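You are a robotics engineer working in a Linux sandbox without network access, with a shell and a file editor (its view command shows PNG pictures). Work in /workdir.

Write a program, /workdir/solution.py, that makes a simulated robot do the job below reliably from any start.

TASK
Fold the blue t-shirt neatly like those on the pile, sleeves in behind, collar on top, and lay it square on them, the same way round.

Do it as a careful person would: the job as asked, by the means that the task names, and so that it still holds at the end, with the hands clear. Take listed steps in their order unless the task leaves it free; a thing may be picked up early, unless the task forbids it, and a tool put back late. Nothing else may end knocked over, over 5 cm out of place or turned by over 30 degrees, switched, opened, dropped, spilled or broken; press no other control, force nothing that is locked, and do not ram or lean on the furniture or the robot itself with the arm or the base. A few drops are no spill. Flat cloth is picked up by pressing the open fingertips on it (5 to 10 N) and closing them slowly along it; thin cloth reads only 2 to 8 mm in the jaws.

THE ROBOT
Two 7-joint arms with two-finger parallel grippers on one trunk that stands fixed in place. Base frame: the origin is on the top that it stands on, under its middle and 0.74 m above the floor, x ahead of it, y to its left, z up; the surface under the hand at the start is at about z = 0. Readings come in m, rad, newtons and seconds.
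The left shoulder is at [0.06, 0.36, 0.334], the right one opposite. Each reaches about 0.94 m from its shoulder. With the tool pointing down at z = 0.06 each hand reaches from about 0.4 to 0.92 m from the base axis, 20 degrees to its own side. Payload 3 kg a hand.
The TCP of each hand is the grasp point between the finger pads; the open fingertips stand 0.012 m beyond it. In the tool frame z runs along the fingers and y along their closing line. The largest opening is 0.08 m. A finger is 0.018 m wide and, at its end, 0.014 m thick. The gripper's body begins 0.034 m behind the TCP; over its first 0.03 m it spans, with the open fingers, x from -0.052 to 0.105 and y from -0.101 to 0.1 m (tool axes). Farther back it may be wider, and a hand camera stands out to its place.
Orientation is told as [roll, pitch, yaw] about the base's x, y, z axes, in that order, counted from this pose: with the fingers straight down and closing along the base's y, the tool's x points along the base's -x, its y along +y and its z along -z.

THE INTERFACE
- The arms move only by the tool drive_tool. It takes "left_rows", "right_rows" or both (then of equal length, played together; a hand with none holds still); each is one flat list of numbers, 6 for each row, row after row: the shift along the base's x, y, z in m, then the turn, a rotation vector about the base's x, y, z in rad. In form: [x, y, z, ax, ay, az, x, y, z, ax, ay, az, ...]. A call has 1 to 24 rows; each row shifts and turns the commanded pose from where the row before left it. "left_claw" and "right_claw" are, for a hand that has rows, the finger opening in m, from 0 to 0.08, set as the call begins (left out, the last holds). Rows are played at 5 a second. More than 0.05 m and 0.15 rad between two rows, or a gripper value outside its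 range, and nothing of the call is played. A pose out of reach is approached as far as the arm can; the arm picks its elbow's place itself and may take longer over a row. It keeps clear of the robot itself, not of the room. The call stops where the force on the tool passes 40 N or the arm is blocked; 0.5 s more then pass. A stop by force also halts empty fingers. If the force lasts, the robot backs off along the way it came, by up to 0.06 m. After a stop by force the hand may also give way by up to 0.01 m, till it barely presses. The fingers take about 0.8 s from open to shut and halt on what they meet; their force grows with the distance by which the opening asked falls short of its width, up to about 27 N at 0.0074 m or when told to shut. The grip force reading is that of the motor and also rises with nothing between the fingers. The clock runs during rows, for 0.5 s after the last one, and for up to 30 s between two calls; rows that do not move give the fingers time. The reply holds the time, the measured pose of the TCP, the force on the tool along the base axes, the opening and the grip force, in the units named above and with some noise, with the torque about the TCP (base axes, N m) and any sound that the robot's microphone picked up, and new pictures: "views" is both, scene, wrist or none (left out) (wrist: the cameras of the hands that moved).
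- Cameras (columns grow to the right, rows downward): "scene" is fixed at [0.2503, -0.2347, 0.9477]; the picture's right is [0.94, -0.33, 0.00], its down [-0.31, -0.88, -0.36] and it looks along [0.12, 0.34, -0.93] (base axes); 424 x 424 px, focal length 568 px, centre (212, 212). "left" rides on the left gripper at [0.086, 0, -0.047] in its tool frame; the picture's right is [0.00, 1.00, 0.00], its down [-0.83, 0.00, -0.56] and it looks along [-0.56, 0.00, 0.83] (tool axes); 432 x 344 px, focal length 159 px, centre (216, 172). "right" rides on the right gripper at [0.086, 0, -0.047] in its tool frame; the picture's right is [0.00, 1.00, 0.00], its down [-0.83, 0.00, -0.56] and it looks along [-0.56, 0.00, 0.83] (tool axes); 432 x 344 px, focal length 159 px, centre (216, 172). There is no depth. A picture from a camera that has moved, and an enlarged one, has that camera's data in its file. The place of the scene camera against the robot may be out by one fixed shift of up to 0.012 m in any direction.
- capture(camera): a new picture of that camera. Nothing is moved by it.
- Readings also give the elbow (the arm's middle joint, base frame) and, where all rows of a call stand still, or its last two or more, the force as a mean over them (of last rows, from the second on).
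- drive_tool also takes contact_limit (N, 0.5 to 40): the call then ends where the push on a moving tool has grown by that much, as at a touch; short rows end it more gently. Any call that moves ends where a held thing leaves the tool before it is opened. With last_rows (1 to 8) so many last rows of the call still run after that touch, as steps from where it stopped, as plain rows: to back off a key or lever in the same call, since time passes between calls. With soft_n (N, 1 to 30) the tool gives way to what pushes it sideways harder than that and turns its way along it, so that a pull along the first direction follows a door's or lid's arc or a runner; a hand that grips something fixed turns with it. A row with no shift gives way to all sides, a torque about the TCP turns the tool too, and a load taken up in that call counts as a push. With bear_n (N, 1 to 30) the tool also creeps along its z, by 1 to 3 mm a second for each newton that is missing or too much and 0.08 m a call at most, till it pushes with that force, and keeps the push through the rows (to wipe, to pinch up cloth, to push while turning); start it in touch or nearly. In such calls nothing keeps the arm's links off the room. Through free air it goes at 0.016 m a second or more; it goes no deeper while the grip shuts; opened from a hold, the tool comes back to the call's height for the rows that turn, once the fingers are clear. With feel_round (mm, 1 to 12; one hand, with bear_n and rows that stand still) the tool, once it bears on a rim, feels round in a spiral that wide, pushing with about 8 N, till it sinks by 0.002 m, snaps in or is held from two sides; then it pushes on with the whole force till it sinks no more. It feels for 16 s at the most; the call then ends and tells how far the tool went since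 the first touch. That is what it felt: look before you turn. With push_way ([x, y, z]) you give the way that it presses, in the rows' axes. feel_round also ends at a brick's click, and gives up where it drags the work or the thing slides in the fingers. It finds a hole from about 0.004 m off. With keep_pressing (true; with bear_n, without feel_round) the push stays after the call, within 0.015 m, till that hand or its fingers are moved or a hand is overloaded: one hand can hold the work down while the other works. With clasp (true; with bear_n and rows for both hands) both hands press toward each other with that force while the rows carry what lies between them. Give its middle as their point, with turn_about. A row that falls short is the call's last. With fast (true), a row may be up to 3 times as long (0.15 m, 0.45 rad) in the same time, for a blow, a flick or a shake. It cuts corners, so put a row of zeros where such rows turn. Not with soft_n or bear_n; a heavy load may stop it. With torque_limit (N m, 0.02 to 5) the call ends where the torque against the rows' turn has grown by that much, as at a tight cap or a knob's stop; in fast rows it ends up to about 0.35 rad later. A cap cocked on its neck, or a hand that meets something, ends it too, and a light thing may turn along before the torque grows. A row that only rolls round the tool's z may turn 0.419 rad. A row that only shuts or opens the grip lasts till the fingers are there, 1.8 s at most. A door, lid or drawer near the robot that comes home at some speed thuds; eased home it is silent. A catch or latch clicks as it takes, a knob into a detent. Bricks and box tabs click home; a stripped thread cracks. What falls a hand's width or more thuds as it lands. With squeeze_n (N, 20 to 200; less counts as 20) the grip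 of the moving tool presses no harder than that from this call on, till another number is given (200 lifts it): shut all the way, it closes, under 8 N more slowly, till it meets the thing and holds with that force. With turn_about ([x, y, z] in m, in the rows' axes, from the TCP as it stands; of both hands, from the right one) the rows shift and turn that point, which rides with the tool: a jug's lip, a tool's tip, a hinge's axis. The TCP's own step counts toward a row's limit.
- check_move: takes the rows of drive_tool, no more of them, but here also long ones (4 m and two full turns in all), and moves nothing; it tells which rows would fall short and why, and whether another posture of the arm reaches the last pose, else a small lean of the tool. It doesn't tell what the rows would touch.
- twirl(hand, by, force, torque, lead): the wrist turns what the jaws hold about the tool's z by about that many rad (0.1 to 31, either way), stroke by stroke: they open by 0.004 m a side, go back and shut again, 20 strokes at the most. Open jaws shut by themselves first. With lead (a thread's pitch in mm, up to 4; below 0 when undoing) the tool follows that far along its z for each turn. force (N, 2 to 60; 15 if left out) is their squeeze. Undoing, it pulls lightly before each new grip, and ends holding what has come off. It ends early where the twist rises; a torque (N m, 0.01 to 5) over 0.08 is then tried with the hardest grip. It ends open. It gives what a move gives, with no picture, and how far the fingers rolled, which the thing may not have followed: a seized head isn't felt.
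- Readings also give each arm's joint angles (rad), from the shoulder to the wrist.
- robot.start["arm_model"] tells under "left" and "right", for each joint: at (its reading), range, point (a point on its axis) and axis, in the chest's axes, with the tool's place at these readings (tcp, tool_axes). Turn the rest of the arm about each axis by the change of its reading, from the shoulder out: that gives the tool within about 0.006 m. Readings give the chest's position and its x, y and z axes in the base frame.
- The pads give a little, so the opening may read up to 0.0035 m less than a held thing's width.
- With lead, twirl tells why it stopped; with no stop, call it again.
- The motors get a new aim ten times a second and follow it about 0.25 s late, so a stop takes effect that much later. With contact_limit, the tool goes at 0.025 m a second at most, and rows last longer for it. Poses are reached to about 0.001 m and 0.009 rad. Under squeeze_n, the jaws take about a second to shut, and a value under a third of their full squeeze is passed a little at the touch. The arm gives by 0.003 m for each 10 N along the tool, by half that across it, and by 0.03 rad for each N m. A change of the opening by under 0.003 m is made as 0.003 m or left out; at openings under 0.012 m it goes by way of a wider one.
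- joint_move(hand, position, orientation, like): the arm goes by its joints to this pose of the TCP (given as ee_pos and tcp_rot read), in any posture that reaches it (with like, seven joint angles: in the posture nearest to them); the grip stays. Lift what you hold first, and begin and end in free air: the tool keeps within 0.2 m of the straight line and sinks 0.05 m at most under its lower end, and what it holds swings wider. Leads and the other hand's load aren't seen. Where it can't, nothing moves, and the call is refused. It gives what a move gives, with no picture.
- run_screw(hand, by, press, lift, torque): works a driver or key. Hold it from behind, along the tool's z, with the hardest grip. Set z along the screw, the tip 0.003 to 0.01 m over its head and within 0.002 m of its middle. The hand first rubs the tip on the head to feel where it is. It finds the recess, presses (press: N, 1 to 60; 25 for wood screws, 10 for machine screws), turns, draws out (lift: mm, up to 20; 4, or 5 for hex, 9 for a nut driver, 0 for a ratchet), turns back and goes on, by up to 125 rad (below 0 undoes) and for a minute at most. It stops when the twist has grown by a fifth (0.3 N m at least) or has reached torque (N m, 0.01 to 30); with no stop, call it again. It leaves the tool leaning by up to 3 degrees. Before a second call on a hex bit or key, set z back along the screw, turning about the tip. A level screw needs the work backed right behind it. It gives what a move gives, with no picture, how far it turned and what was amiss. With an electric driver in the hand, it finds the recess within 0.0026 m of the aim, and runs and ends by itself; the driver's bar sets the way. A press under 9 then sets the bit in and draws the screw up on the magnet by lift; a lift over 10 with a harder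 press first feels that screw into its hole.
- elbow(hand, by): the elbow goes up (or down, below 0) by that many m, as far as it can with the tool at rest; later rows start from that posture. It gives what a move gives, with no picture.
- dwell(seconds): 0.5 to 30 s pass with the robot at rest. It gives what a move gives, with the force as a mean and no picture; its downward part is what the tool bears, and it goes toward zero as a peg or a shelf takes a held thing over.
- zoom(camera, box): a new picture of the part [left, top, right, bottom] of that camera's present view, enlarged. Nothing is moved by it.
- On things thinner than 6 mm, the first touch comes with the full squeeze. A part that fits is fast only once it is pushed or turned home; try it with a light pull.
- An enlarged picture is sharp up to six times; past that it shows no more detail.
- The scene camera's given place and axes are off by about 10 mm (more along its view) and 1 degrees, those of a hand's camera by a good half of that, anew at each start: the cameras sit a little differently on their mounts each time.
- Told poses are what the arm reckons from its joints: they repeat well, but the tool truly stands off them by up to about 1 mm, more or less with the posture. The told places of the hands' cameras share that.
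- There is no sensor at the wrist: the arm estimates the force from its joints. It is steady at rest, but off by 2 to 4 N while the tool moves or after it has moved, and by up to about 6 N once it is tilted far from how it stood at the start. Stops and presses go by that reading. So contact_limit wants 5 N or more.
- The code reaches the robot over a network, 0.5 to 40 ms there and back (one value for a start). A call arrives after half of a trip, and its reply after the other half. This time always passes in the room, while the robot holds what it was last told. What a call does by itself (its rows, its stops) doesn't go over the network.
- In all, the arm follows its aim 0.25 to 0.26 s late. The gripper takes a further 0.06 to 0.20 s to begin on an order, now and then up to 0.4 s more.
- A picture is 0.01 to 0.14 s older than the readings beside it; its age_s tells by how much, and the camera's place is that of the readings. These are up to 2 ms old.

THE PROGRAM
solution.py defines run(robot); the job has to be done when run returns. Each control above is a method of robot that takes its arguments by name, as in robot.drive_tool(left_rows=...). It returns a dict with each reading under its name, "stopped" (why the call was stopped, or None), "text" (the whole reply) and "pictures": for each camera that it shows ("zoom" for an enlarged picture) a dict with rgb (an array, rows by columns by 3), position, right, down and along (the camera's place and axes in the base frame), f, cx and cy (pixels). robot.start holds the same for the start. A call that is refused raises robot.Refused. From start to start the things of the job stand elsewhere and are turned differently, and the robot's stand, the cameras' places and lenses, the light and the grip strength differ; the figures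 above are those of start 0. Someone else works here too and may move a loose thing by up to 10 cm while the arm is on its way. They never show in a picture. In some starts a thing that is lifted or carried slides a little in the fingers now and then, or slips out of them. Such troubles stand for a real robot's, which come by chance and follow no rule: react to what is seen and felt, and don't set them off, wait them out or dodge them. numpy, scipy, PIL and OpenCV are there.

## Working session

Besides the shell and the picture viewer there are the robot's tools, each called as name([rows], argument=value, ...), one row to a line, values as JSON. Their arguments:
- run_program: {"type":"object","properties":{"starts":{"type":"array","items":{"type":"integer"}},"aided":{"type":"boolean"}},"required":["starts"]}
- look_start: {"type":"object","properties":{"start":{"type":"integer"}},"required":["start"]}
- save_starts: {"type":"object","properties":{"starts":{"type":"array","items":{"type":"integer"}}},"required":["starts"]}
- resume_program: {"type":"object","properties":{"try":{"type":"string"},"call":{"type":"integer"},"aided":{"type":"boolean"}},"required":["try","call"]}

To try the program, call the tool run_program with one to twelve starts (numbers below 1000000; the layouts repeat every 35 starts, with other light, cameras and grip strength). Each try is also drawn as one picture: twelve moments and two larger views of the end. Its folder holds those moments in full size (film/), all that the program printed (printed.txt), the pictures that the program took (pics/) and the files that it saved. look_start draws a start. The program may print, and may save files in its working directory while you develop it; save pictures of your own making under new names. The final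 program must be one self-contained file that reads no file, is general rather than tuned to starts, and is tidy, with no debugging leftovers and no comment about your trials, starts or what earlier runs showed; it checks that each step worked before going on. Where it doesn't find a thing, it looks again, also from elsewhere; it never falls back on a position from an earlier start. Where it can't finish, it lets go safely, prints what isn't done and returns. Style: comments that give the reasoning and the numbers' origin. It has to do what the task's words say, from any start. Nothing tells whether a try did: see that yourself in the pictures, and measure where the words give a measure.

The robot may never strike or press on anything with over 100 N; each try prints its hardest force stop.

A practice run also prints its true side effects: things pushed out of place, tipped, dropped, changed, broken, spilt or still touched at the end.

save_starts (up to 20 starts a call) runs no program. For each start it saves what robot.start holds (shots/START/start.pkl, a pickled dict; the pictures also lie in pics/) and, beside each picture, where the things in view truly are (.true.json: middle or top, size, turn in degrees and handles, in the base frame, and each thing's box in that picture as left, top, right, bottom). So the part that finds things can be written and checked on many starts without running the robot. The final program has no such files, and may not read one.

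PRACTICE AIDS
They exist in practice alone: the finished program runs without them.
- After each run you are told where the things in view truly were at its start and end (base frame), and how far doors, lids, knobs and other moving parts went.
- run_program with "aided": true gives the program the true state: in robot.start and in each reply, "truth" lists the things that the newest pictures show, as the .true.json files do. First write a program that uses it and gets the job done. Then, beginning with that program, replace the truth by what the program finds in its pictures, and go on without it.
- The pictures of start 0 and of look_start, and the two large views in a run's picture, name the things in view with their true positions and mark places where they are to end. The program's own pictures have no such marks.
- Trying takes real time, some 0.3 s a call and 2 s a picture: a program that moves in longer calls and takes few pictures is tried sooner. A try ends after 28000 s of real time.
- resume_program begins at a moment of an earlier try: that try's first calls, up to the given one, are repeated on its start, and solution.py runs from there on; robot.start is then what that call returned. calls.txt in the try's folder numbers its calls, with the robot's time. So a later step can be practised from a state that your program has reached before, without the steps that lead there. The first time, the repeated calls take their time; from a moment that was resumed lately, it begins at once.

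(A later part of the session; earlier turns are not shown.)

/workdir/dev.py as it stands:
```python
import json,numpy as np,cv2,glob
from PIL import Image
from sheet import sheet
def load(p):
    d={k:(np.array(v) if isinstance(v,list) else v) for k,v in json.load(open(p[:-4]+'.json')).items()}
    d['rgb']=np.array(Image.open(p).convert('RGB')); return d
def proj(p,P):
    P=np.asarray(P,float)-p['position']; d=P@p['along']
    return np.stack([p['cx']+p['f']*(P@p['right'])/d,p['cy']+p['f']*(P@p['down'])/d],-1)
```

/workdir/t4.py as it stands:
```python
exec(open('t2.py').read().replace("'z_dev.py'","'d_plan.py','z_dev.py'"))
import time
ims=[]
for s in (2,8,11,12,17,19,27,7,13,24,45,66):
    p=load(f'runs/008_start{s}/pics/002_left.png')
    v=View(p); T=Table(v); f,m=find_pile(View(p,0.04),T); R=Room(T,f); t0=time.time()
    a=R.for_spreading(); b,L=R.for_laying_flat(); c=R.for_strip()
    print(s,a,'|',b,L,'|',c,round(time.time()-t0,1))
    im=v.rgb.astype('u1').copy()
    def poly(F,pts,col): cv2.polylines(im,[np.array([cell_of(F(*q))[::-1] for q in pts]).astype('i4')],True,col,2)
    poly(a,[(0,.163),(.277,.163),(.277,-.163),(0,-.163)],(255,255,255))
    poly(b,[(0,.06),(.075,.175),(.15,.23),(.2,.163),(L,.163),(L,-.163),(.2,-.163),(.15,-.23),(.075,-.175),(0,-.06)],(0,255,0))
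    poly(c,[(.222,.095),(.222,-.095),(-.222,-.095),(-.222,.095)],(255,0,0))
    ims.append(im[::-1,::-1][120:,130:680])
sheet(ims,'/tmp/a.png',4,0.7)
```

```bash
cd /workdir && python3 -c "
import pickle
s=pickle.load(open('shots/0/start.pkl','rb'))
print(s.keys()); print(s['arm_model'])
print(s['text'][:1500])
"; cat mock.py | head -60; cat runs/014_start148/log.txt | cut -c1-200
```

```text
dict_keys(['stopped', 'text', 'clock', 'left_ee_pos', 'left_tcp_rot', 'left_ft_force', 'left_ft_torque', 'left_opening', 'left_grip_force', 'left_joint angles', 'left_elbow', 'right_ee_pos', 'right_tcp_rot', 'right_ft_force', 'right_ft_torque', 'right_opening', 'right_grip_force', 'right_joint angles', 'right_elbow', 'chest position', 'chest axes', 'pictures', 'arm_model'])
{'left': {'at': [0.4592, 0.23318, 0.07261, 1.85127, -0.01972, 1.05767, 0.53913], 'range': [[-2.86234, 2.86234], [-1.72788, 1.72788], [-2.86234, 2.86234], [0.10472, 3.03687], [-2.86234, 2.86234], [-0.57596, 3.12414], [-3.64774, 2.07694]], 'point': [[0.06, 0.36, 0.0], [0.06, 0.36, 0.0], [0.1254, 0.3276, 0.3075], [0.1946, 0.2868, 0.2885], [0.5172, 0.0956, 0.1719], [0.5172, 0.0956, 0.1719], [0.5927, 0.0504, 0.0649]], 'axis': [[0.0, 0.0, -1.0], [0.4432, 0.8964, 0.0], [-0.2071, 0.1024, -0.973], [0.5052, 0.8628, -0.0167], [-0.7477, 0.4473, 0.4908], [0.5136, 0.858, 0.0004], [-0.0003, -0.0003, 1.0]], 'slides': [False, False, False, False, False, False, False], 'tcp': [0.5928, 0.0505, -0.0351], 'tool_axes': [[-1.0, 0.0003, -0.0003], [0.0003, 1.0, 0.0003], [0.0003, 0.0003, -1.0]]}, 'right': {'at': [0.0014, -0.281, 0.02531, 2.54294, 0.00873, 0.87842, 0.02077], 'range': [[-2.86234, 2.86234], [-1.72788, 1.72788], [-2.86234, 2.86234], [0.10472, 3.03687], [-2.86234, 2.86234], [-0.57596, 3.12414], [-3.64774, 2.07694]], 'point':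 [[0.06, -0.36, 0.0], [0.06, -0.36, 0.0], [-0.0276, -0.3601, 0.3036], [0.0516, -0.3579, 0.3265], [0.4, -0.3502, 0.1452], [0.4, -0.3502, 0.1452], [0.4881, -0.3485, 0.0383]], 'axis': [[0.0, 0.0, 1.0], [-0.0014, 1.0, 0.0], [-0.2772, -0.0004, 0.9608], [-0.0258, 0.9996, -0.007], [0.7702, 0.0154, -0.6376], [-0.0202, 0.9998, -0.0003], [0.001, -0.0003, -1.0]], 'slides': [False, False, False, False, False, False, False], 'tcp': [0.4882, -0.3485, -0.0617], 'tool_axes': [[-1.0, 0.0006, -0.001], [0.0006, 1.0, -0.0003], [0.001, -0.0003, -1.0]]}}
clock: 0.0
left_ee_pos: [0.5928, 0.0505, 0.2989]
left_tcp_rot: [0.0, 0.0, 0.0]
left_ft_force: [0.0, 0.0, 0.0]
left_ft_torque: [0.0, 0.0, 0.0]
left_opening: 0.0799
left_grip_force: 0.1
left_joint angles: [0.459, 0.234, 0.073, 1.852, -0.019, 1.058, 0.539]
left_elbow: [0.1949, 0.2871, 0.6219]
right_ee_pos: [0.4882, -0.3484, 0.2723]
right_tcp_rot: [0.0, -0.002, 0.0]
right_ft_force: [0.0, 0.0, 0.0]
right_ft_torque: [0.0, 0.0, 0.0]
right_opening: 0.0799
right_grip_force: 0.0
right_joint angles: [0.002, -0.281, 0.026, 2.543, 0.009, 0.878, 0.021]
right_elbow: [0.0519, -0.358, 0.6608]
chest position: [-0.0, 0.0001, 0.3339]
chest axes: [[1.0, 0.0, 0.0], [0.0, 1.0, 0.0], [0.0, 0.0, 1.0]]
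"""dry run of the motion code: kinematic robot that replays pictures"""
import sys,os,numpy as np,pickle
os.chdir('/tmp'); exec(open('/workdir/solution.py').read()); os.chdir('/workdir')
from dev import load
class Mock:
    class Refused(Exception): pass
    def __init__(s,n):
        s.start=pickle.load(open(f'shots/{n}/start.pkl','rb')); s.r=dict(s.start); s.t=0
    def drive_tool(s,fast=False,**k):
        for h in HANDS:
            if h+'_rows' in k:
                R=Rotation.from_euler('xyz',s.r[h+'_tcp_rot']); p=np.array(s.r[h+'_ee_pos']); rows=np.reshape(k[h+'_rows'],(-1,6)); assert len(rows)<=24
                for r in rows:
                    assert np.linalg.norm(r[:3])<=0.05*(3 if fast else 1) and np.linalg.norm(r[3:])<=0.15*(3 if fast else 1),r
                    p=p+r[:3]; R=Rotation.from_rotvec(r[3:])*R
                s.r[h+'_ee_pos']=p; s.r[h+'_tcp_rot']=R.as_euler('xyz'); s.r[h+'_ft_force']=[0,0,6*(p[2]<0.02)]
                if h+'_claw' in k: s.r[h+'_opening']=max(k[h+'_claw'],0.003)
        s.t+=len(rows)*.2+.5; s.r['clock']=s.t; return dict(s.r)
    def check_move(s,**k): return {'text':'ok'}
    def capture(s,camera): return {'pictures':{camera:s.start['pictures'][camera]}}
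    def zoom(s,camera,box): print(box); return {'pictures':{'zoom':s.start['pictures'][camera]}}
if __name__=='__main__':
    open('/tmp/log.txt','w'); m=Mock(30); j=Job(m)
    T=Table(View(load('runs/008_start45/pics/002_left.png'))); j.room=Room(T,Frame((0.443,0.275),-0.05))
    j.look_from((0.5,0.05),0.6,0,square(np.array([.44,.27]),.17,.048)); j.look_from((0.38,0.2),0.5,-2.8,square(np.array([.44,.27]),.17,.048))
    tips={'left':np.array([.349,.07]),'right':np.array([.517,-.083])}
    f=j.spread(tips,yaws_for(tips))
    j.look_from=lambda *a,**k:load('runs/007_start30/pics/008_zoom.png')
    mask=j.see_shirt(f(.14)); f=j.lay_flat(mask,f)
    mask=(abs(f.local(GRID)-[.22,0])<[.22,.161]).all(-1); j.view.arcs=distance(GRID,f(.13))<.03
    f=j.fold_sides(mask,f); mask=(abs(f.local(GRID))<[.22,.095]).all(-1); j.fold_and_stack(mask,f)
[    3   2.4]  | l [0.544 0.05  0.513] y-0 F[-3.   0.1 -0.8] o79.9 | r [ 0.419 -0.45   0.38 ] y28 F[-0.4  1.9  0.8] o79.9
[    7   3.8]  | l [0.545 0.049 0.512] y-0 F[-3.5 -0.3 -0.3] o79.9 | r [ 0.419 -0.45   0.38 ] y28 F[-0.4  1.8  0.8] o79.9
[   11   6.6]  | l [0.338 0.186 0.413] y-160 F[-0.5  0.  -2.8] o79.9 | r [ 0.419 -0.45   0.38 ] y28 F[-0.3  1.3  0.9] o79.9
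[   15   8.6]  | l [0.458 0.256 0.412] y-80 F[-1.  -1.1 -1.5] o79.9 | r [ 0.419 -0.45   0.38 ] y28 F[0.1 1.1 0.7] o79.9
[   19  10.4]  | l [0.594 0.3   0.232] y0 F[-1.9  0.1 -1. ] o79.9 | r [ 0.419 -0.45   0.38 ] y28 F[-0.3  1.   1.3] o79.9
[   22  12.0]  | l [0.594 0.4   0.433] y-0 F[-1.4 -1.4 -0.9] o79.9 | r [ 0.42  -0.449  0.38 ] y28 F[0.1 1.5 1.5] o79.9
calibration [-0.004 -0.     0.005  0.004  0.007  0.006  0.562  0.235]
pile (0.529, 0.243) at -19 deg (0.538, 0.250) at -23 deg table 0.4200000000000001 -45.0 5
[   27  15.0]  | l [0.259 0.022 0.445] y-59 F[-1.  -0.7 -1.4] o79.9 | r [ 0.419 -0.45   0.38 ] y28 F[-0.1  1.   0.9] o79.9
STAGE spread
[   61  18.5]  | l [0.23  0.202 0.07 ] y-37 F[-1.8 -0.1 -2. ] o47.9 | r [ 0.248 -0.015  0.071] y95 F[-1.   1.1  0.8] o47.9
[  150  22.2]  | l [0.23  0.202 0.016] y-37 F[ 0.  -1.4  6.3] o48.2 | r [ 0.248 -0.014  0.015] y95 F[-0.4  0.8  2.3] o47.9
[  231  24.6]  | l [0.23  0.202 0.016] y-37 F[-1.2 -1.3  7. ] o4.3 | r [ 0.248 -0.014  0.015] y95 F[-0.5  0.6  2.7] o3.6
[  290  27.2]  | l [0.238 0.193 0.217] y-37 F[ 0.3 -1.7 -2.3] o4.0 | r [ 0.257 -0.048  0.22 ] y95 F[-0.2  2.  -0.3] o3.6
[  317  29.0]  | l [0.138 0.128 0.43 ] y-65 F[-0.7 -0.6 -1.1] o4.0 | r [ 0.265 -0.144  0.429] y115 F[ 0.3  1.1 -0.5] o3.6
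[  354  32.3]  | l [0.11  0.189 0.431] y-65 F[ 1.9 -7.1 -3.2] o4.0 | r [ 0.294 -0.205  0.429] y115 F[-3.8 10.2  0.3] o3.6
[  406  36.5]  | l [0.35 0.3  0.03] y-66 F[ 2.  -4.3 -3.6] o4.0 | r [ 0.535 -0.094  0.03 ] y115 F[-3.2  5.2  1.6] o3.6
[  422  38.0]  | l [0.35  0.301 0.03 ] y-66 F[-0.6 -0.6 -3.3] o34.9 | r [ 0.535 -0.095  0.03 ] y115 F[-0.3  1.2  1.2] o35.6
[  439  40.5]  | l [0.362 0.309 0.22 ] y-65 F[-0.1  0.1 -3.1] o34.9 | r [ 0.548 -0.09   0.22 ] y115 F[-0.2  1.3  0.2] o35.6
[  442  43.2]  | l [0.393 0.011 0.447] y-46 F[-2.2 -0.7 -2.6] o79.6 | r [ 0.42 -0.45  0.38] y29 F[0.  0.8 0.2] o79.6
STAGE lay_flat
hem (0.312, -0.124) at 30 deg 0.2939727878562913 flat (0.170, 0.020) at 20 deg
[  447  45.9]  | l [0.183 0.126 0.07 ] y-15 F[-1.5 -1.2 -1.6] o39.6 | r [ 0.317 -0.105  0.071] y75 F[-0.4 -0.2  2.1] o39.6
[  457  47.6]  | l [0.184 0.124 0.015] y-15 F[0.7 0.  1.4] o39.6 | r [ 0.318 -0.105  0.015] y75 F[-0.2  0.4  5.3] o39.6
[  500  53.1]  | l [0.185 0.124 0.015] y-15 F[1. 0. 1.] o2.5 | r [ 0.318 -0.105  0.015] y75 F[1.3 0.  6.8] o4.3
[  518  54.7]  | l [0.253 0.165 0.199] y-15 F[-1.1 -2.3 -2.7] o2.5 | r [ 0.387 -0.065  0.199] y75 F[-0.9  0.9  0.6] o4.3
[  579  60.6]  | l [0.458 0.285 0.087] y-70 F[ 0.5 -4.5 -1.9] o2.5 | r [0.562 0.005 0.061] y110 F[-2.2  4.   0.6] o4.3
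[  587  61.3]  | l [0.491 0.297 0.083] y-70 F[ 0.1 -5.9 -2.9] o2.5 | r [0.593 0.014 0.033] y110 F[-1.9  6.   2. ] o4.3
[  601  62.9]  | l [0.491 0.297 0.082] y-70 F[-1.1 -0.4 -1.6] o29.5 | r [0.593 0.014 0.033] y110 F[0.1 1.7 0.6] o30.2
[  614  65.0]  | l [0.522 0.31  0.22 ] y-70 F[-2.8 -0.2 -1.5] o29.5 | r [0.626 0.023 0.216] y110 F[0.1 1.6 1. ] o30.2
[  618  68.6]  | l [0.407 0.045 0.449] y-42 F[-0.7 -0.3 -1.4] o79.6 | r [ 0.421 -0.45   0.381] y29 F[-0.2  1.5  1.2] o79.9
STAGE fold_sides
[  622  70.9]  | l [0.449 0.299 0.4  ] y-57 F[-0.9 -0.9 -3.2] o79.6 | r [ 0.421 -0.45   0.381] y28 F[-0.7  1.1  1.3] o79.9
[  624  73.4]  | l [0.449 0.299 0.4  ] y-57 F[-0.9 -0.9 -2.7] o79.6 | r [ 0.247 -0.036  0.07 ] y25 F[-0.6  1.8  2.3] o29.9
[  634  75.0]  | l [0.449 0.299 0.4  ] y-57 F[-1.  -0.6 -2.6] o79.6 | r [ 0.249 -0.036  0.015] y25 F[ 0.6 -0.8  6.9] o29.9
[  678  80.5]  | l [0.449 0.299 0.4  ] y-57 F[-0.9 -0.7 -2.7] o79.6 | r [ 0.249 -0.035  0.015] y25 F[1.  0.3 4.8] o4.0
[  694  82.2]  | l [0.449 0.298 0.4  ] y-57 F[-1.1 -0.8 -2.6] o79.6 | r [ 0.187 -0.106  0.044] y30 F[-0.8  1.2  0.3] o3.6
[  712  84.2]  | l [0.528 0.019 0.347] y-36 F[ 1.5 -0.3 -2.9] o79.6 | r [ 0.187 -0.106  0.043] y30 F[-0.6  0.4  1.1] o3.6
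span 0.378 0.347 folded False
[  739  86.9]  | l [0.499 0.045 0.071] y-154 F[-0.3 -1.5 -1.6] o29.9 | r [ 0.187 -0.107  0.043] y29 F[0.3 1.2 0.4] o3.6
[  757  88.5]  | l [0.499 0.045 0.016] y-154 F[-1.  0.  5.] o29.9 | r [ 0.187 -0.107  0.043] y30 F[0.1 1.3 0.5] o3.6
[  803  94.1]  | l [0.5   0.045 0.016] y-153 F[ 1.  -1.8  3.4] o2.9 | r [ 0.187 -0.107  0.043] y30 F[0.1 1.4 0.5] o3.6
[  819  95.7]  | l [0.514 0.088 0.147] y-153 F[-0.1 -1.3 -3.4] o2.9 | r [ 0.199 -0.068  0.15 ] y30 F[ 0.5  1.6 -0.9] o3.6
[  838  97.9]  | l [0.463 0.062 0.38 ] y-120 F[-0.6 -1.7 -2.4] o2.9 | r [ 0.285 -0.242  0.38 ] y59 F[ 0.   1.8 -0.6] o3.6
[  847  99.1]  | l [0.471 0.076 0.38 ] y-120 F[-3.7 -4.4 -1.8] o2.9 | r [ 0.277 -0.257  0.38 ] y60 F[1.2 4.3 1.4] o3.6
strip at (0.300, -0.060) at 60 deg half 0.193
[  893 103.7]  | l [0.478 0.073 0.032] y-120 F[-1.5 -2.4 -0.8] o2.9 | r [ 0.286 -0.262  0.032] y60 F[0.5 3.3 2.2] o3.6
[  904 104.7]  | l [0.478 0.074 0.033] y-120 F[-0.4  0.1 -1.7] o24.8 | r [ 0.285 -0.262  0.032] y60 F[-0.2  0.7  1.9] o24.8
[  913 106.2]  | l [0.491 0.066 0.221] y-120 F[-0.4  0.3 -2. ] o24.8 | r [ 0.298 -0.27   0.22 ] y60 F[0.7 1.3 1.4] o24.8
[  915 108.3]  | l [ 0.333 -0.118  0.447] y-60 F[ 0.  -1.2 -2. ] o79.9 | r [ 0.419 -0.45   0.38 ] y29 F[-1.3  1.8 -0.3] o79.9
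STAGE stack
[  918 110.2]  | l [0.603 0.236 0.448] y-13 F[-0.6 -0.1 -1.7] o79.9 | r [ 0.42 -0.45  0.38] y29 F[-1.   1.2  1.3] o79.9
strip (0.227, -0.247) at 64 deg print [0.115 0.003] edges [-0.073  0.07 ] [-0.079  0.077] [-0.079  0.084] [-0.086  0.084] [-0.088  0.086] [-0.088  0.088] pile (0.537, 0.248) at -21 deg
[  925 114.7]  | l [ 0.283 -0.024  0.07 ] y-25 F[-0.5 -1.2 -1.6] o60.1 | r [ 0.367 -0.064  0.07 ] y154 F[0.4 0.8 1.2] o59.8
[  940 116.5]  | l [ 0.283 -0.024  0.018] y-25 F[1.2 0.8 2.2] o60.1 | r [ 0.368 -0.064  0.019] y154 F[-1.   0.5  7.6] o59.8
[ 1011 122.0]  | l [ 0.282 -0.025  0.019] y-25 F[ 1.9 -1.2  2. ] o6.8 | r [ 0.369 -0.064  0.019] y154 F[-0.1  0.8  7.5] o6.1
[ 1039 124.2]  | l [ 0.282 -0.023  0.078] y-25 F[ 0.8 -0.1 -2.2] o6.8 | r [ 0.367 -0.064  0.077] y154 F[-0.5  1.8  0.4] o5.4
[ 1066 126.1]  | l [ 0.28  -0.023  0.318] y-26 F[ 2.4 -1.5 -3.7] o6.5 | r [ 0.368 -0.065  0.318] y154 F[-0.7  2.   0.6] o5.4
[ 1106 129.2]  | l [0.442 0.336 0.297] y-110 F[ 0.7 -1.8 -2.7] o6.5 | r [0.407 0.247 0.298] y70 F[0.8 0.3 1. ] o5.0
last (0.093, 0.078, 0.4)
[ 1159 133.1]  | l [0.641 0.259 0.078] y-111 F[-2.4 -2.1 -1.6] o6.5 | r [0.607 0.169 0.078] y69 F[-1.2  2.   3.3] o5.0
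[ 1170 134.1]  | l [0.641 0.259 0.078] y-111 F[-1.5 -1.9 -1.3] o30.2 | r [0.608 0.169 0.078] y69 F[-0.2  1.   3.8] o30.2
[ 1178 135.4]  | l [0.659 0.253 0.221] y-111 F[ 0.1  0.1 -0.8] o30.2 | r [0.626 0.162 0.22 ] y69 F[-0.2  0.6  1.3] o30.2
[ 1182 139.5]  | l [0.602 0.232 0.446] y-13 F[ 0.1 -1.8 -3.1] o79.9 | r [ 0.42  -0.449  0.38 ] y29 F[-0.7  1.3  0.2] o79.9
end out -0.001 print -0.003 0.009 -4.0
[ 1185 141.6]  | l [0.627 0.088 0.153] y69 F[ 1.1 -2.3 -2.1] o79.9 | r [ 0.42 -0.45  0.38] y29 F[-0.2  1.9 -0.1] o79.9
[ 1189 144.3]  | l [0.451 0.299 0.4  ] y-57 F[-1.6 -0.4 -1.4] o79.9 | r [ 0.419 -0.451  0.381] y28 F[-0.1  0.9  0.4] o79.9
```

```bash
cd /workdir && ls runs/014_start143 | head -50; head -c 1200 runs/014_start143/calls.txt; echo; grep -v "TEXT" runs/014_start143/log.txt | sed -n 22,75p | cut -c1-150
```

```text
calls.txt
film
film.png
k_1overl.pkl
k_1overl_.pkl
k_1overl__.pkl
k_1overl___.pkl
k_1overl____.pkl
k_1overl_____.pkl
k_1overl______.pkl
k_1overl_______.pkl
k_1overl________.pkl
k_1overr.pkl
k_1overr_.pkl
k_1overr__.pkl
k_1overr___.pkl
k_1overr____.pkl
k_1overr_____.pkl
k_1overr______.pkl
k_1overr_______.pkl
k_1overr________.pkl
k_2overl.pkl
k_2overr.pkl
k_3hangl.pkl
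k_3hangl_.pkl
k_3hangr.pkl
k_3hangr_.pkl
k_3laidl.pkl
k_3laidr.pkl
k_3overl.pkl
k_3overl_.pkl
k_3overr.pkl
k_3overr_.pkl
k_3troublel.pkl
k_3troubler.pkl
k_flat.pkl
k_flat2.pkl
k_flat2_.pkl
k_flat_.pkl
k_heap.pkl
k_heap_.pkl
k_heap__.pkl
k_heap___.pkl
k_heap____.pkl
k_heap_____.pkl
k_heap______.pkl
k_heap_______.pkl
k_heap________.pkl
k_pose.pkl
k_s1.pkl
1 2.5 s drive_tool
2 2.5 s capture
3 3.9 s drive_tool
4 3.9 s zoom
5 6.8 s drive_tool
6 6.8 s zoom
7 8.6 s drive_tool
8 8.6 s zoom
9 10.4 s drive_tool
10 10.4 s zoom
11 11.9 s drive_tool
12 11.9 s zoom
13 14.6 s drive_tool
14 14.6 s zoom
15 17.8 s drive_tool
16 17.8 s capture
17 17.9 s capture
18 20.5 s drive_tool
19 22.0 s drive_tool
20 24.0 s drive_tool
21 25.9 s drive_tool
22 29.2 s drive_tool
23 32.3 s drive_tool
24 33.4 s drive_tool
25 34.9 s drive_tool
26 37.3 s drive_tool
27 37.3 s zoom
28 42.1 s drive_tool
29 42.1 s capture
30 42.2 s capture
31 44.0 s drive_tool
32 45.7 s drive_tool
33 48.0 s drive_tool
34 53.3 s drive_tool
35 54.4 s drive_tool
36 55.5 s drive_tool
37 56.8 s drive_tool
38 59.2 s drive_tool
39 59.2 s zoom
40 61.3 s drive_tool
41 64.3 s drive_tool
42 64.3 s capture
43 66.3 s drive_tool
44 71.8 s drive_tool
45 72.9 s drive_tool
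46 74.8 s drive_tool
47 74.8 s zoom
48 77.8 s drive_tool
49 77.8 s capture
50 79.5 s drive_tool
51 85.0 s drive_tool
52 86.3 s drive_tool
53 88.4 s drive_tool
54 89.1 s drive_tool
55 89.1 s capture
56 89.1 s capture
57 93.4 s drive_tool
58 93.4 s capture
59 93.5 s capture
60 94.6 s drive_tool
61 95.9 s drive_tool
62 98.1 s drive_tool
63
hem (0.320, -0.162) at 12 deg 0.30005999400119976 flat (0.170, -0.020) at -10 deg
[  399  42.1]  | l [0.268 0.119 0.069] y11 F[0.4 0.  1.2] o36.5 | r [ 0.323 -0.147  0.07 ] y11 F[-1.8  0.1  0.5] o36.0
[  411  44.0]  | l [0.268 0.119 0.015] y11 F[0.4 0.3 3.5] o36.2 | r [ 0.322 -0.147  0.015] y11 F[-3.2  0.8  3.5] o35.8
[  426  45.7]  | l [0.269 0.119 0.015] y11 F[-0.5 -1.7  3.3] o3.1 | r [ 0.322 -0.147  0.015] y12 F[-3.4  3.1  3.9] o3.4
[  447  48.0]  | l [0.346 0.135 0.199] y11 F[ 1.  -1.  -0.2] o3.1 | r [ 0.4   -0.131  0.199] y12 F[-2.   2.2 -0.3] o3.4
[  499  53.3]  | l [0.489 0.067 0.122] y-101 F[-1.1 -2.1  0.6] o3.1 | r [ 0.439 -0.211  0.121] y80 F[-1.3  3.6  0.3] o3.1
[  513  54.4]  | l [0.584 0.051 0.035] y-99 F[-1.8 -2.9  2.1] o3.1 | r [ 0.534 -0.227  0.036] y80 F[-3.4  2.2 -0.2] o3.1
[  523  55.5]  | l [0.583 0.053 0.034] y-99 F[-1.  -0.4  0.9] o30.0 | r [ 0.534 -0.229  0.035] y80 F[-2.2  0.6  1.2] o30.2
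[  532  56.8]  | l [0.618 0.047 0.22 ] y-99 F[1.1 0.6 0.4] o30.0 | r [ 0.569 -0.235  0.22 ] y80 F[-0.4  0.  -0.2] o30.2
[  535  59.2]  | l [ 0.406 -0.108  0.448] y-54 F[-0.2 -1.5  0.4] o79.9 | r [ 0.419 -0.45   0.379] y29 F[-2.  -0.2  0.5] o79.7
STAGE fold_sides
[  539  61.3]  | l [0.45  0.301 0.399] y-57 F[-1.1 -0.6  0.6] o79.9 | r [ 0.419 -0.45   0.379] y29 F[-1.   1.   1.2] o79.7
[  543  64.3]  | l [0.451 0.301 0.4  ] y-57 F[0.4 0.7 0.8] o79.9 | r [ 0.198 -0.091  0.071] y-11 F[-1.5  0.6  0.7] o29.5
[  554  66.3]  | l [0.45 0.3  0.4 ] y-57 F[-0.2  0.9  0.4] o79.9 | r [ 0.198 -0.09   0.015] y-10 F[-0.9  1.4  4. ] o29.5
[  591  71.8]  | l [0.45 0.3  0.4 ] y-57 F[0.  0.8 0.4] o79.9 | r [ 0.198 -0.09   0.015] y-10 F[-0.7 -0.2  7.3] o4.1
[  600  72.9]  | l [0.45 0.3  0.4 ] y-57 F[0.  0.8 0.5] o79.9 | r [ 0.157 -0.101  0.043] y-8 F[0.  0.2 0.4] o3.8
[  615  74.8]  | l [ 0.454 -0.112  0.37 ] y-50 F[-0.3  0.1 -0.6] o79.9 | r [ 0.157 -0.101  0.043] y-8 F[-1.1  0.4  0.6] o3.8
span 0.375 0.373 folded False
[  641  77.8]  | l [ 0.527 -0.154  0.07 ] y-188 F[ 0.1 -0.2  0.2] o30.0 | r [ 0.157 -0.101  0.043] y-8 F[-0.8  0.5  1. ] o3.8
[  655  79.5]  | l [ 0.526 -0.155  0.015] y-188 F[0.  1.  3.3] o30.0 | r [ 0.157 -0.101  0.043] y-8 F[-0.8  0.4  0.9] o3.8
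[  695  85.0]  | l [ 0.526 -0.154  0.015] y-188 F[-0.2  0.2  3.4] o2.6 | r [ 0.157 -0.101  0.043] y-8 F[-0.8  0.4  1. ] o3.8
[  707  86.3]  | l [ 0.563 -0.129  0.148] y-188 F[-0.2 -0.6 -1.2] o2.6 | r [ 0.188 -0.075  0.151] y-8 F[-1.4  1.7  0.1] o3.8
[  726  88.4]  | l [0.508 0.065 0.38 ] y-120 F[ 0.6 -0.3 -1.4] o2.4 | r [ 0.32  -0.263  0.38 ] y60 F[-0.6  1.3  0. ] o3.6
[  732  89.1]  | l [0.51  0.067 0.381] y-120 F[-0.4 -1.9 -1.1] o2.4 | r [ 0.319 -0.265  0.379] y60 F[-0.7  0.5 -0.5] o3.6
strip at (0.340, -0.070) at 60 deg half 0.192
[  777  93.4]  | l [0.519 0.064 0.033] y-120 F[-1.2 -0.5  1.1] o2.6 | r [ 0.326 -0.27   0.033] y60 F[-1.5  0.4  0.9] o3.6
[  790  94.6]  | l [0.519 0.064 0.033] y-120 F[-1.2 -0.3  0.9] o24.7 | r [ 0.326 -0.27   0.033] y60 F[-1.5  0.2  1. ] o24.7
[  797  95.9]  | l [0.532 0.056 0.22 ] y-120 F[ 0.5 -0.2  0. ] o24.7 | r [ 0.339 -0.278  0.22 ] y60 F[-1.6  1.9  0.1] o24.7
[  799  98.1]  | l [ 0.376 -0.126  0.448] y-57 F[0.6 1.7 0.1] o79.9 | r [ 0.42 -0.45  0.38] y29 F[-1.   2.5  0.4] o79.9
STAGE fold_sides
[  802 100.0]  | l [0.449 0.301 0.399] y-58 F[ 0.3 -0.7 -0.3] o79.9 | r [ 0.42  -0.449  0.38 ] y29 F[-0.1  1.4  0.4] o79.9
[  805 102.0]  | l [0.45 0.3  0.4 ] y-58 F[-0.1 -0.7 -0.5] o79.9 | r [ 0.328 -0.266  0.071] y59 F[-1.  -0.7  1.1] o30.5
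[  815 104.1]  | l [0.45 0.3  0.4 ] y-58 F[-0.1 -0.6  0.3] o79.9 | r [ 0.328 -0.266  0.016] y59 F[-0.1 -0.5 12.2] o30.2
[  827 105.2]  | l [0.45 0.3  0.4 ] y-58 F[-0.2 -1.1  0.2] o79.9 | r [ 0.328 -0.266  0.016] y59 F[-2.5  0.8  8.3] o3.6
[  858 108.4]  | l [0.45 0.3  0.4 ] y-58 F[ 0.  -0.1 -0.9] o79.9 | r [ 0.29  -0.296  0.042] y56 F[-1.   0.   0.6] o3.6
[  875 110.0]  | l [ 0.501 -0.049  0.352] y-43 F[-0.9  0.9 -0.3] o79.9 | r [ 0.29  -0.296  0.042] y56 F[-1.3  0.5  1.1] o3.6
span 0.377 0.362 folded True
[  900 112.4]  | l [ 0.499 -0.001  0.071] y-125 F[ 1.1 -0.1  0.5] o30.5 | r [ 0.29  -0.295  0.042] y56 F[-1.4  0.5  0.6] o3.6
[  917 114.0]  | l [ 0.499 -0.     0.015] y-125 F[-0.6  0.8  4.2] o30.7 | r [ 0.29  -0.295  0.042] y56 F[-1.4  0.6  0.5] o3.6
[  927 115.1]  | l [ 0.499 -0.001  0.015] y-125 F[-0.4  0.1  4.3] o2.4 | r [ 0.29  -0.295  0.042] y56 F[-1.5  0.4  0.5] o3.6
[  954 117.6]  | l [0.494 0.044 0.149] y-125 F[ 0.5 -1.2 -0.9] o2.4 | r [ 0.281 -0.257  0.15 ] y56 F[-0.8  0.1  0.1] o3.6
[  976 120.0]  | l [0.506 0.061 0.38 ] y-120 F[ 0.  -0.4 -1.2] o2.4 | r [ 0.321 -0.259  0.381] y60 F[-0.8  0.8 -0.6] o3.6
[  984 120.9]  | l [0.511 0.067 0.38 ] y-120 F[-1.1 -2.  -1. ] o2.4 | r [ 0.318 -0.266  0.381] y60 F[0.  3.5 0.4] o3.6
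strip at (0.340, -0.070) at 60 deg half 0.193
[ 1006 123.3]  | l [0.352 0.16  0.167] y-120 F[ 0.4 -1.7  0.7] o2.4 | r [ 0.18  -0.185  0.189] y60 F[-0.4  2.3  0. ] o3.6
[ 1014 124.0]  | l [0.352 0.158 0.168] y-120 F[-1.  -1.4 -1. ] o2.4 | r [ 0.179 -0.185  0.188] y60 F[-0.1  1.6 -0.1] o3.6
[ 1021 124.7]  | l [0.352 0.159 0.166] y-120 F[ 0.6 -2.1 -0.1] o2.4 | r [ 0.179 -0.185  0.188] y60 F[-0.2  1.7  0.2] o3.6
TROUBLE a hand fell short by 0.234 m
[ 1060 128.2]  | l [0.586 0.171 0.09 ] y-120 F[-1.2 -0.5 -0.1] o2.4 | r [ 0.413 -0.172  0.09 ] y60 F[-0.8  1.  -0.1] o3.6
[ 1069 129.3]  | l [0.586 0.172 0.09 ] y-120 F[0.  0.5 0.2] o40.6 | r [ 0.413 -0.172  0.09 ] y60 F[-1.1  0.7 -0.9] o39.6
[ 1077 130.7]  | l [0.586 0.172 0.25 ] y-120 F[-0.5  0.5 -1.4] o40.6 | r [ 0.412 -0.173  0.249] y60 F[-1.1  1.3 -0.3] o39.6
[ 1082 133.7]  | l [ 0.379 -0.126  0.441] y-61 F[-0.1 -0.3 -0.9] o79.9 | r [ 0.42 -0.45  0.38] y29 F[-0.9 -0.6  2.2] o79.7
[ 1084 135.0]  | l [ 0.48  -0.065  0.448] y-45 F[-1.1 -0.4 -0.1] o79.9 | r [ 0.42 -0.45  0.38] y29 F[-1.4  0.4  1.8] o79.7
STAGE spread
```

```bash
cd /workdir && grep -n "STAGE stack" -A22 runs/014_start144/log.txt | cut -c1-190 | head -40; python3 v.py 014 strip,side 144,148,152,159 380 4
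```

```text
51:STAGE stack
52-[  775 107.3]  | l [0.497 0.521 0.448] y20 F[-1.1  1.1 -0.1] o80.0 | r [ 0.42 -0.45  0.38] y29 F[-1.4  0.   0.1] o80.0
53-strip (0.249, -0.282) at 57 deg print [ 0.134 -0.009] edges [-0.086  0.081] [-0.08   0.082] [-0.083  0.084] [-0.084  0.087] [-0.086  0.081] [-0.088  0.073] pile (0.433, 0.499) at -3 deg
54-[  780 110.4]  | l [ 0.333 -0.067  0.071] y-33 F[-0.7  1.   1.2] o60.0 | r [ 0.411 -0.118  0.07 ] y147 F[-0.9 -2.  -1. ] o60.0
55-[  800 112.9]  | l [ 0.333 -0.067  0.02 ] y-33 F[-0.3  2.9 10.2] o59.8 | r [ 0.411 -0.118  0.018] y147 F[-1.8 -0.4  1.5] o60.0
56-[  834 115.5]  | l [ 0.333 -0.068  0.02 ] y-33 F[0.1 0.1 9.2] o7.8 | r [ 0.41  -0.118  0.018] y147 F[-2.4 -2.2  0.2] o3.9
57-[  848 116.6]  | l [ 0.332 -0.067  0.076] y-33 F[-0.9  0.2 -0.8] o7.8 | r [ 0.411 -0.118  0.079] y147 F[-2.2 -0.9 -2.4] o3.9
58-[  868 118.4]  | l [ 0.331 -0.066  0.319] y-33 F[-0.6 -0.5 -2.1] o7.8 | r [ 0.411 -0.119  0.318] y147 F[-1.2 -0.5  0. ] o3.9
59-[  932 123.3]  | l [0.317 0.553 0.298] y-93 F[-0.2 -0.3 -1. ] o7.1 | r [0.311 0.458 0.298] y87 F[-0.4 -1.6  1.2] o3.9
60-last (np.float64(0.06899999999999999), np.float64(0.11800000000000001), 0.0)
61-[ 1003 127.9]  | l [0.504 0.543 0.118] y-94 F[-1.7 -0.5 -0.3] o7.1 | r [0.498 0.444 0.119] y87 F[-0.9 -1.3 -0.4] o3.9
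62-[ 1019 129.1]  | l [0.504 0.543 0.118] y-94 F[-1.5  0.2 -0.3] o30.1 | r [0.498 0.444 0.119] y87 F[-1.5 -2.6  1.2] o29.9
63-[ 1032 130.6]  | l [0.523 0.542 0.126] y-94 F[-1.6  0.4 -0.7] o30.1 | r [0.497 0.445 0.119] y87 F[ 0.6 -3.9  0.8] o29.9
64-   TEXT ['right hand out of reach, approached as far as the arm can: row 1 (row 1: the arm is stretched; short by 0.022 m and 0.035 rad)']
65-[ 1034 131.5]  | l [0.524 0.543 0.126] y-94 F[-1.2 -0.3 -0.5] o30.1 | r [0.511 0.442 0.125] y86 F[-1.4 -1.5  0.9] o29.9
66-   TEXT ['right hand out of reach, approached as far as the arm can: row 1 (row 1: the arm is stretched; short by 0.008 m and 0.052 rad)']
67-[ 1036 132.4]  | l [0.523 0.542 0.125] y-94 F[-0.5 -0.6 -0.7] o30.1 | r [0.515 0.44  0.126] y87 F[ 0.4 -3.2 -2.1] o29.9
68-   TEXT ['right hand out of reach, approached as far as the arm can: row 1 (row 1: the arm is stretched; short by 0.004 m and 0.052 rad)']
69-TROUBLE a hand fell short by 0.095 m
70-[ 1038 133.4]  | l [0.523 0.542 0.125] y-94 F[-0.7  0.  -0.8] o40.0 | r [0.515 0.441 0.126] y87 F[ 0.4 -3.3 -2. ] o39.8
71-[ 1039 134.9]  | l [0.523 0.542 0.25 ] y-94 F[0.  0.9 0.7] o40.0 | r [0.513 0.44  0.25 ] y87 F[-0.9 -2.4  0.3] o39.8
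72-[ 1045 139.8]  | l [ 0.399 -0.134  0.45 ] y-56 F[ 0.2  1.3 -0.3] o80.0 | r [ 0.42 -0.45  0.38] y28 F[-1.8 -0.1 -0.6] o79.8
73-[ 1048 141.7]  | l [0.545 0.05  0.513] y0 F[ 0.2  0.5 -2.5] o80.0 | r [ 0.421 -0.449  0.38 ] y28 F[-3.  -2.  -0.8] o79.8
```

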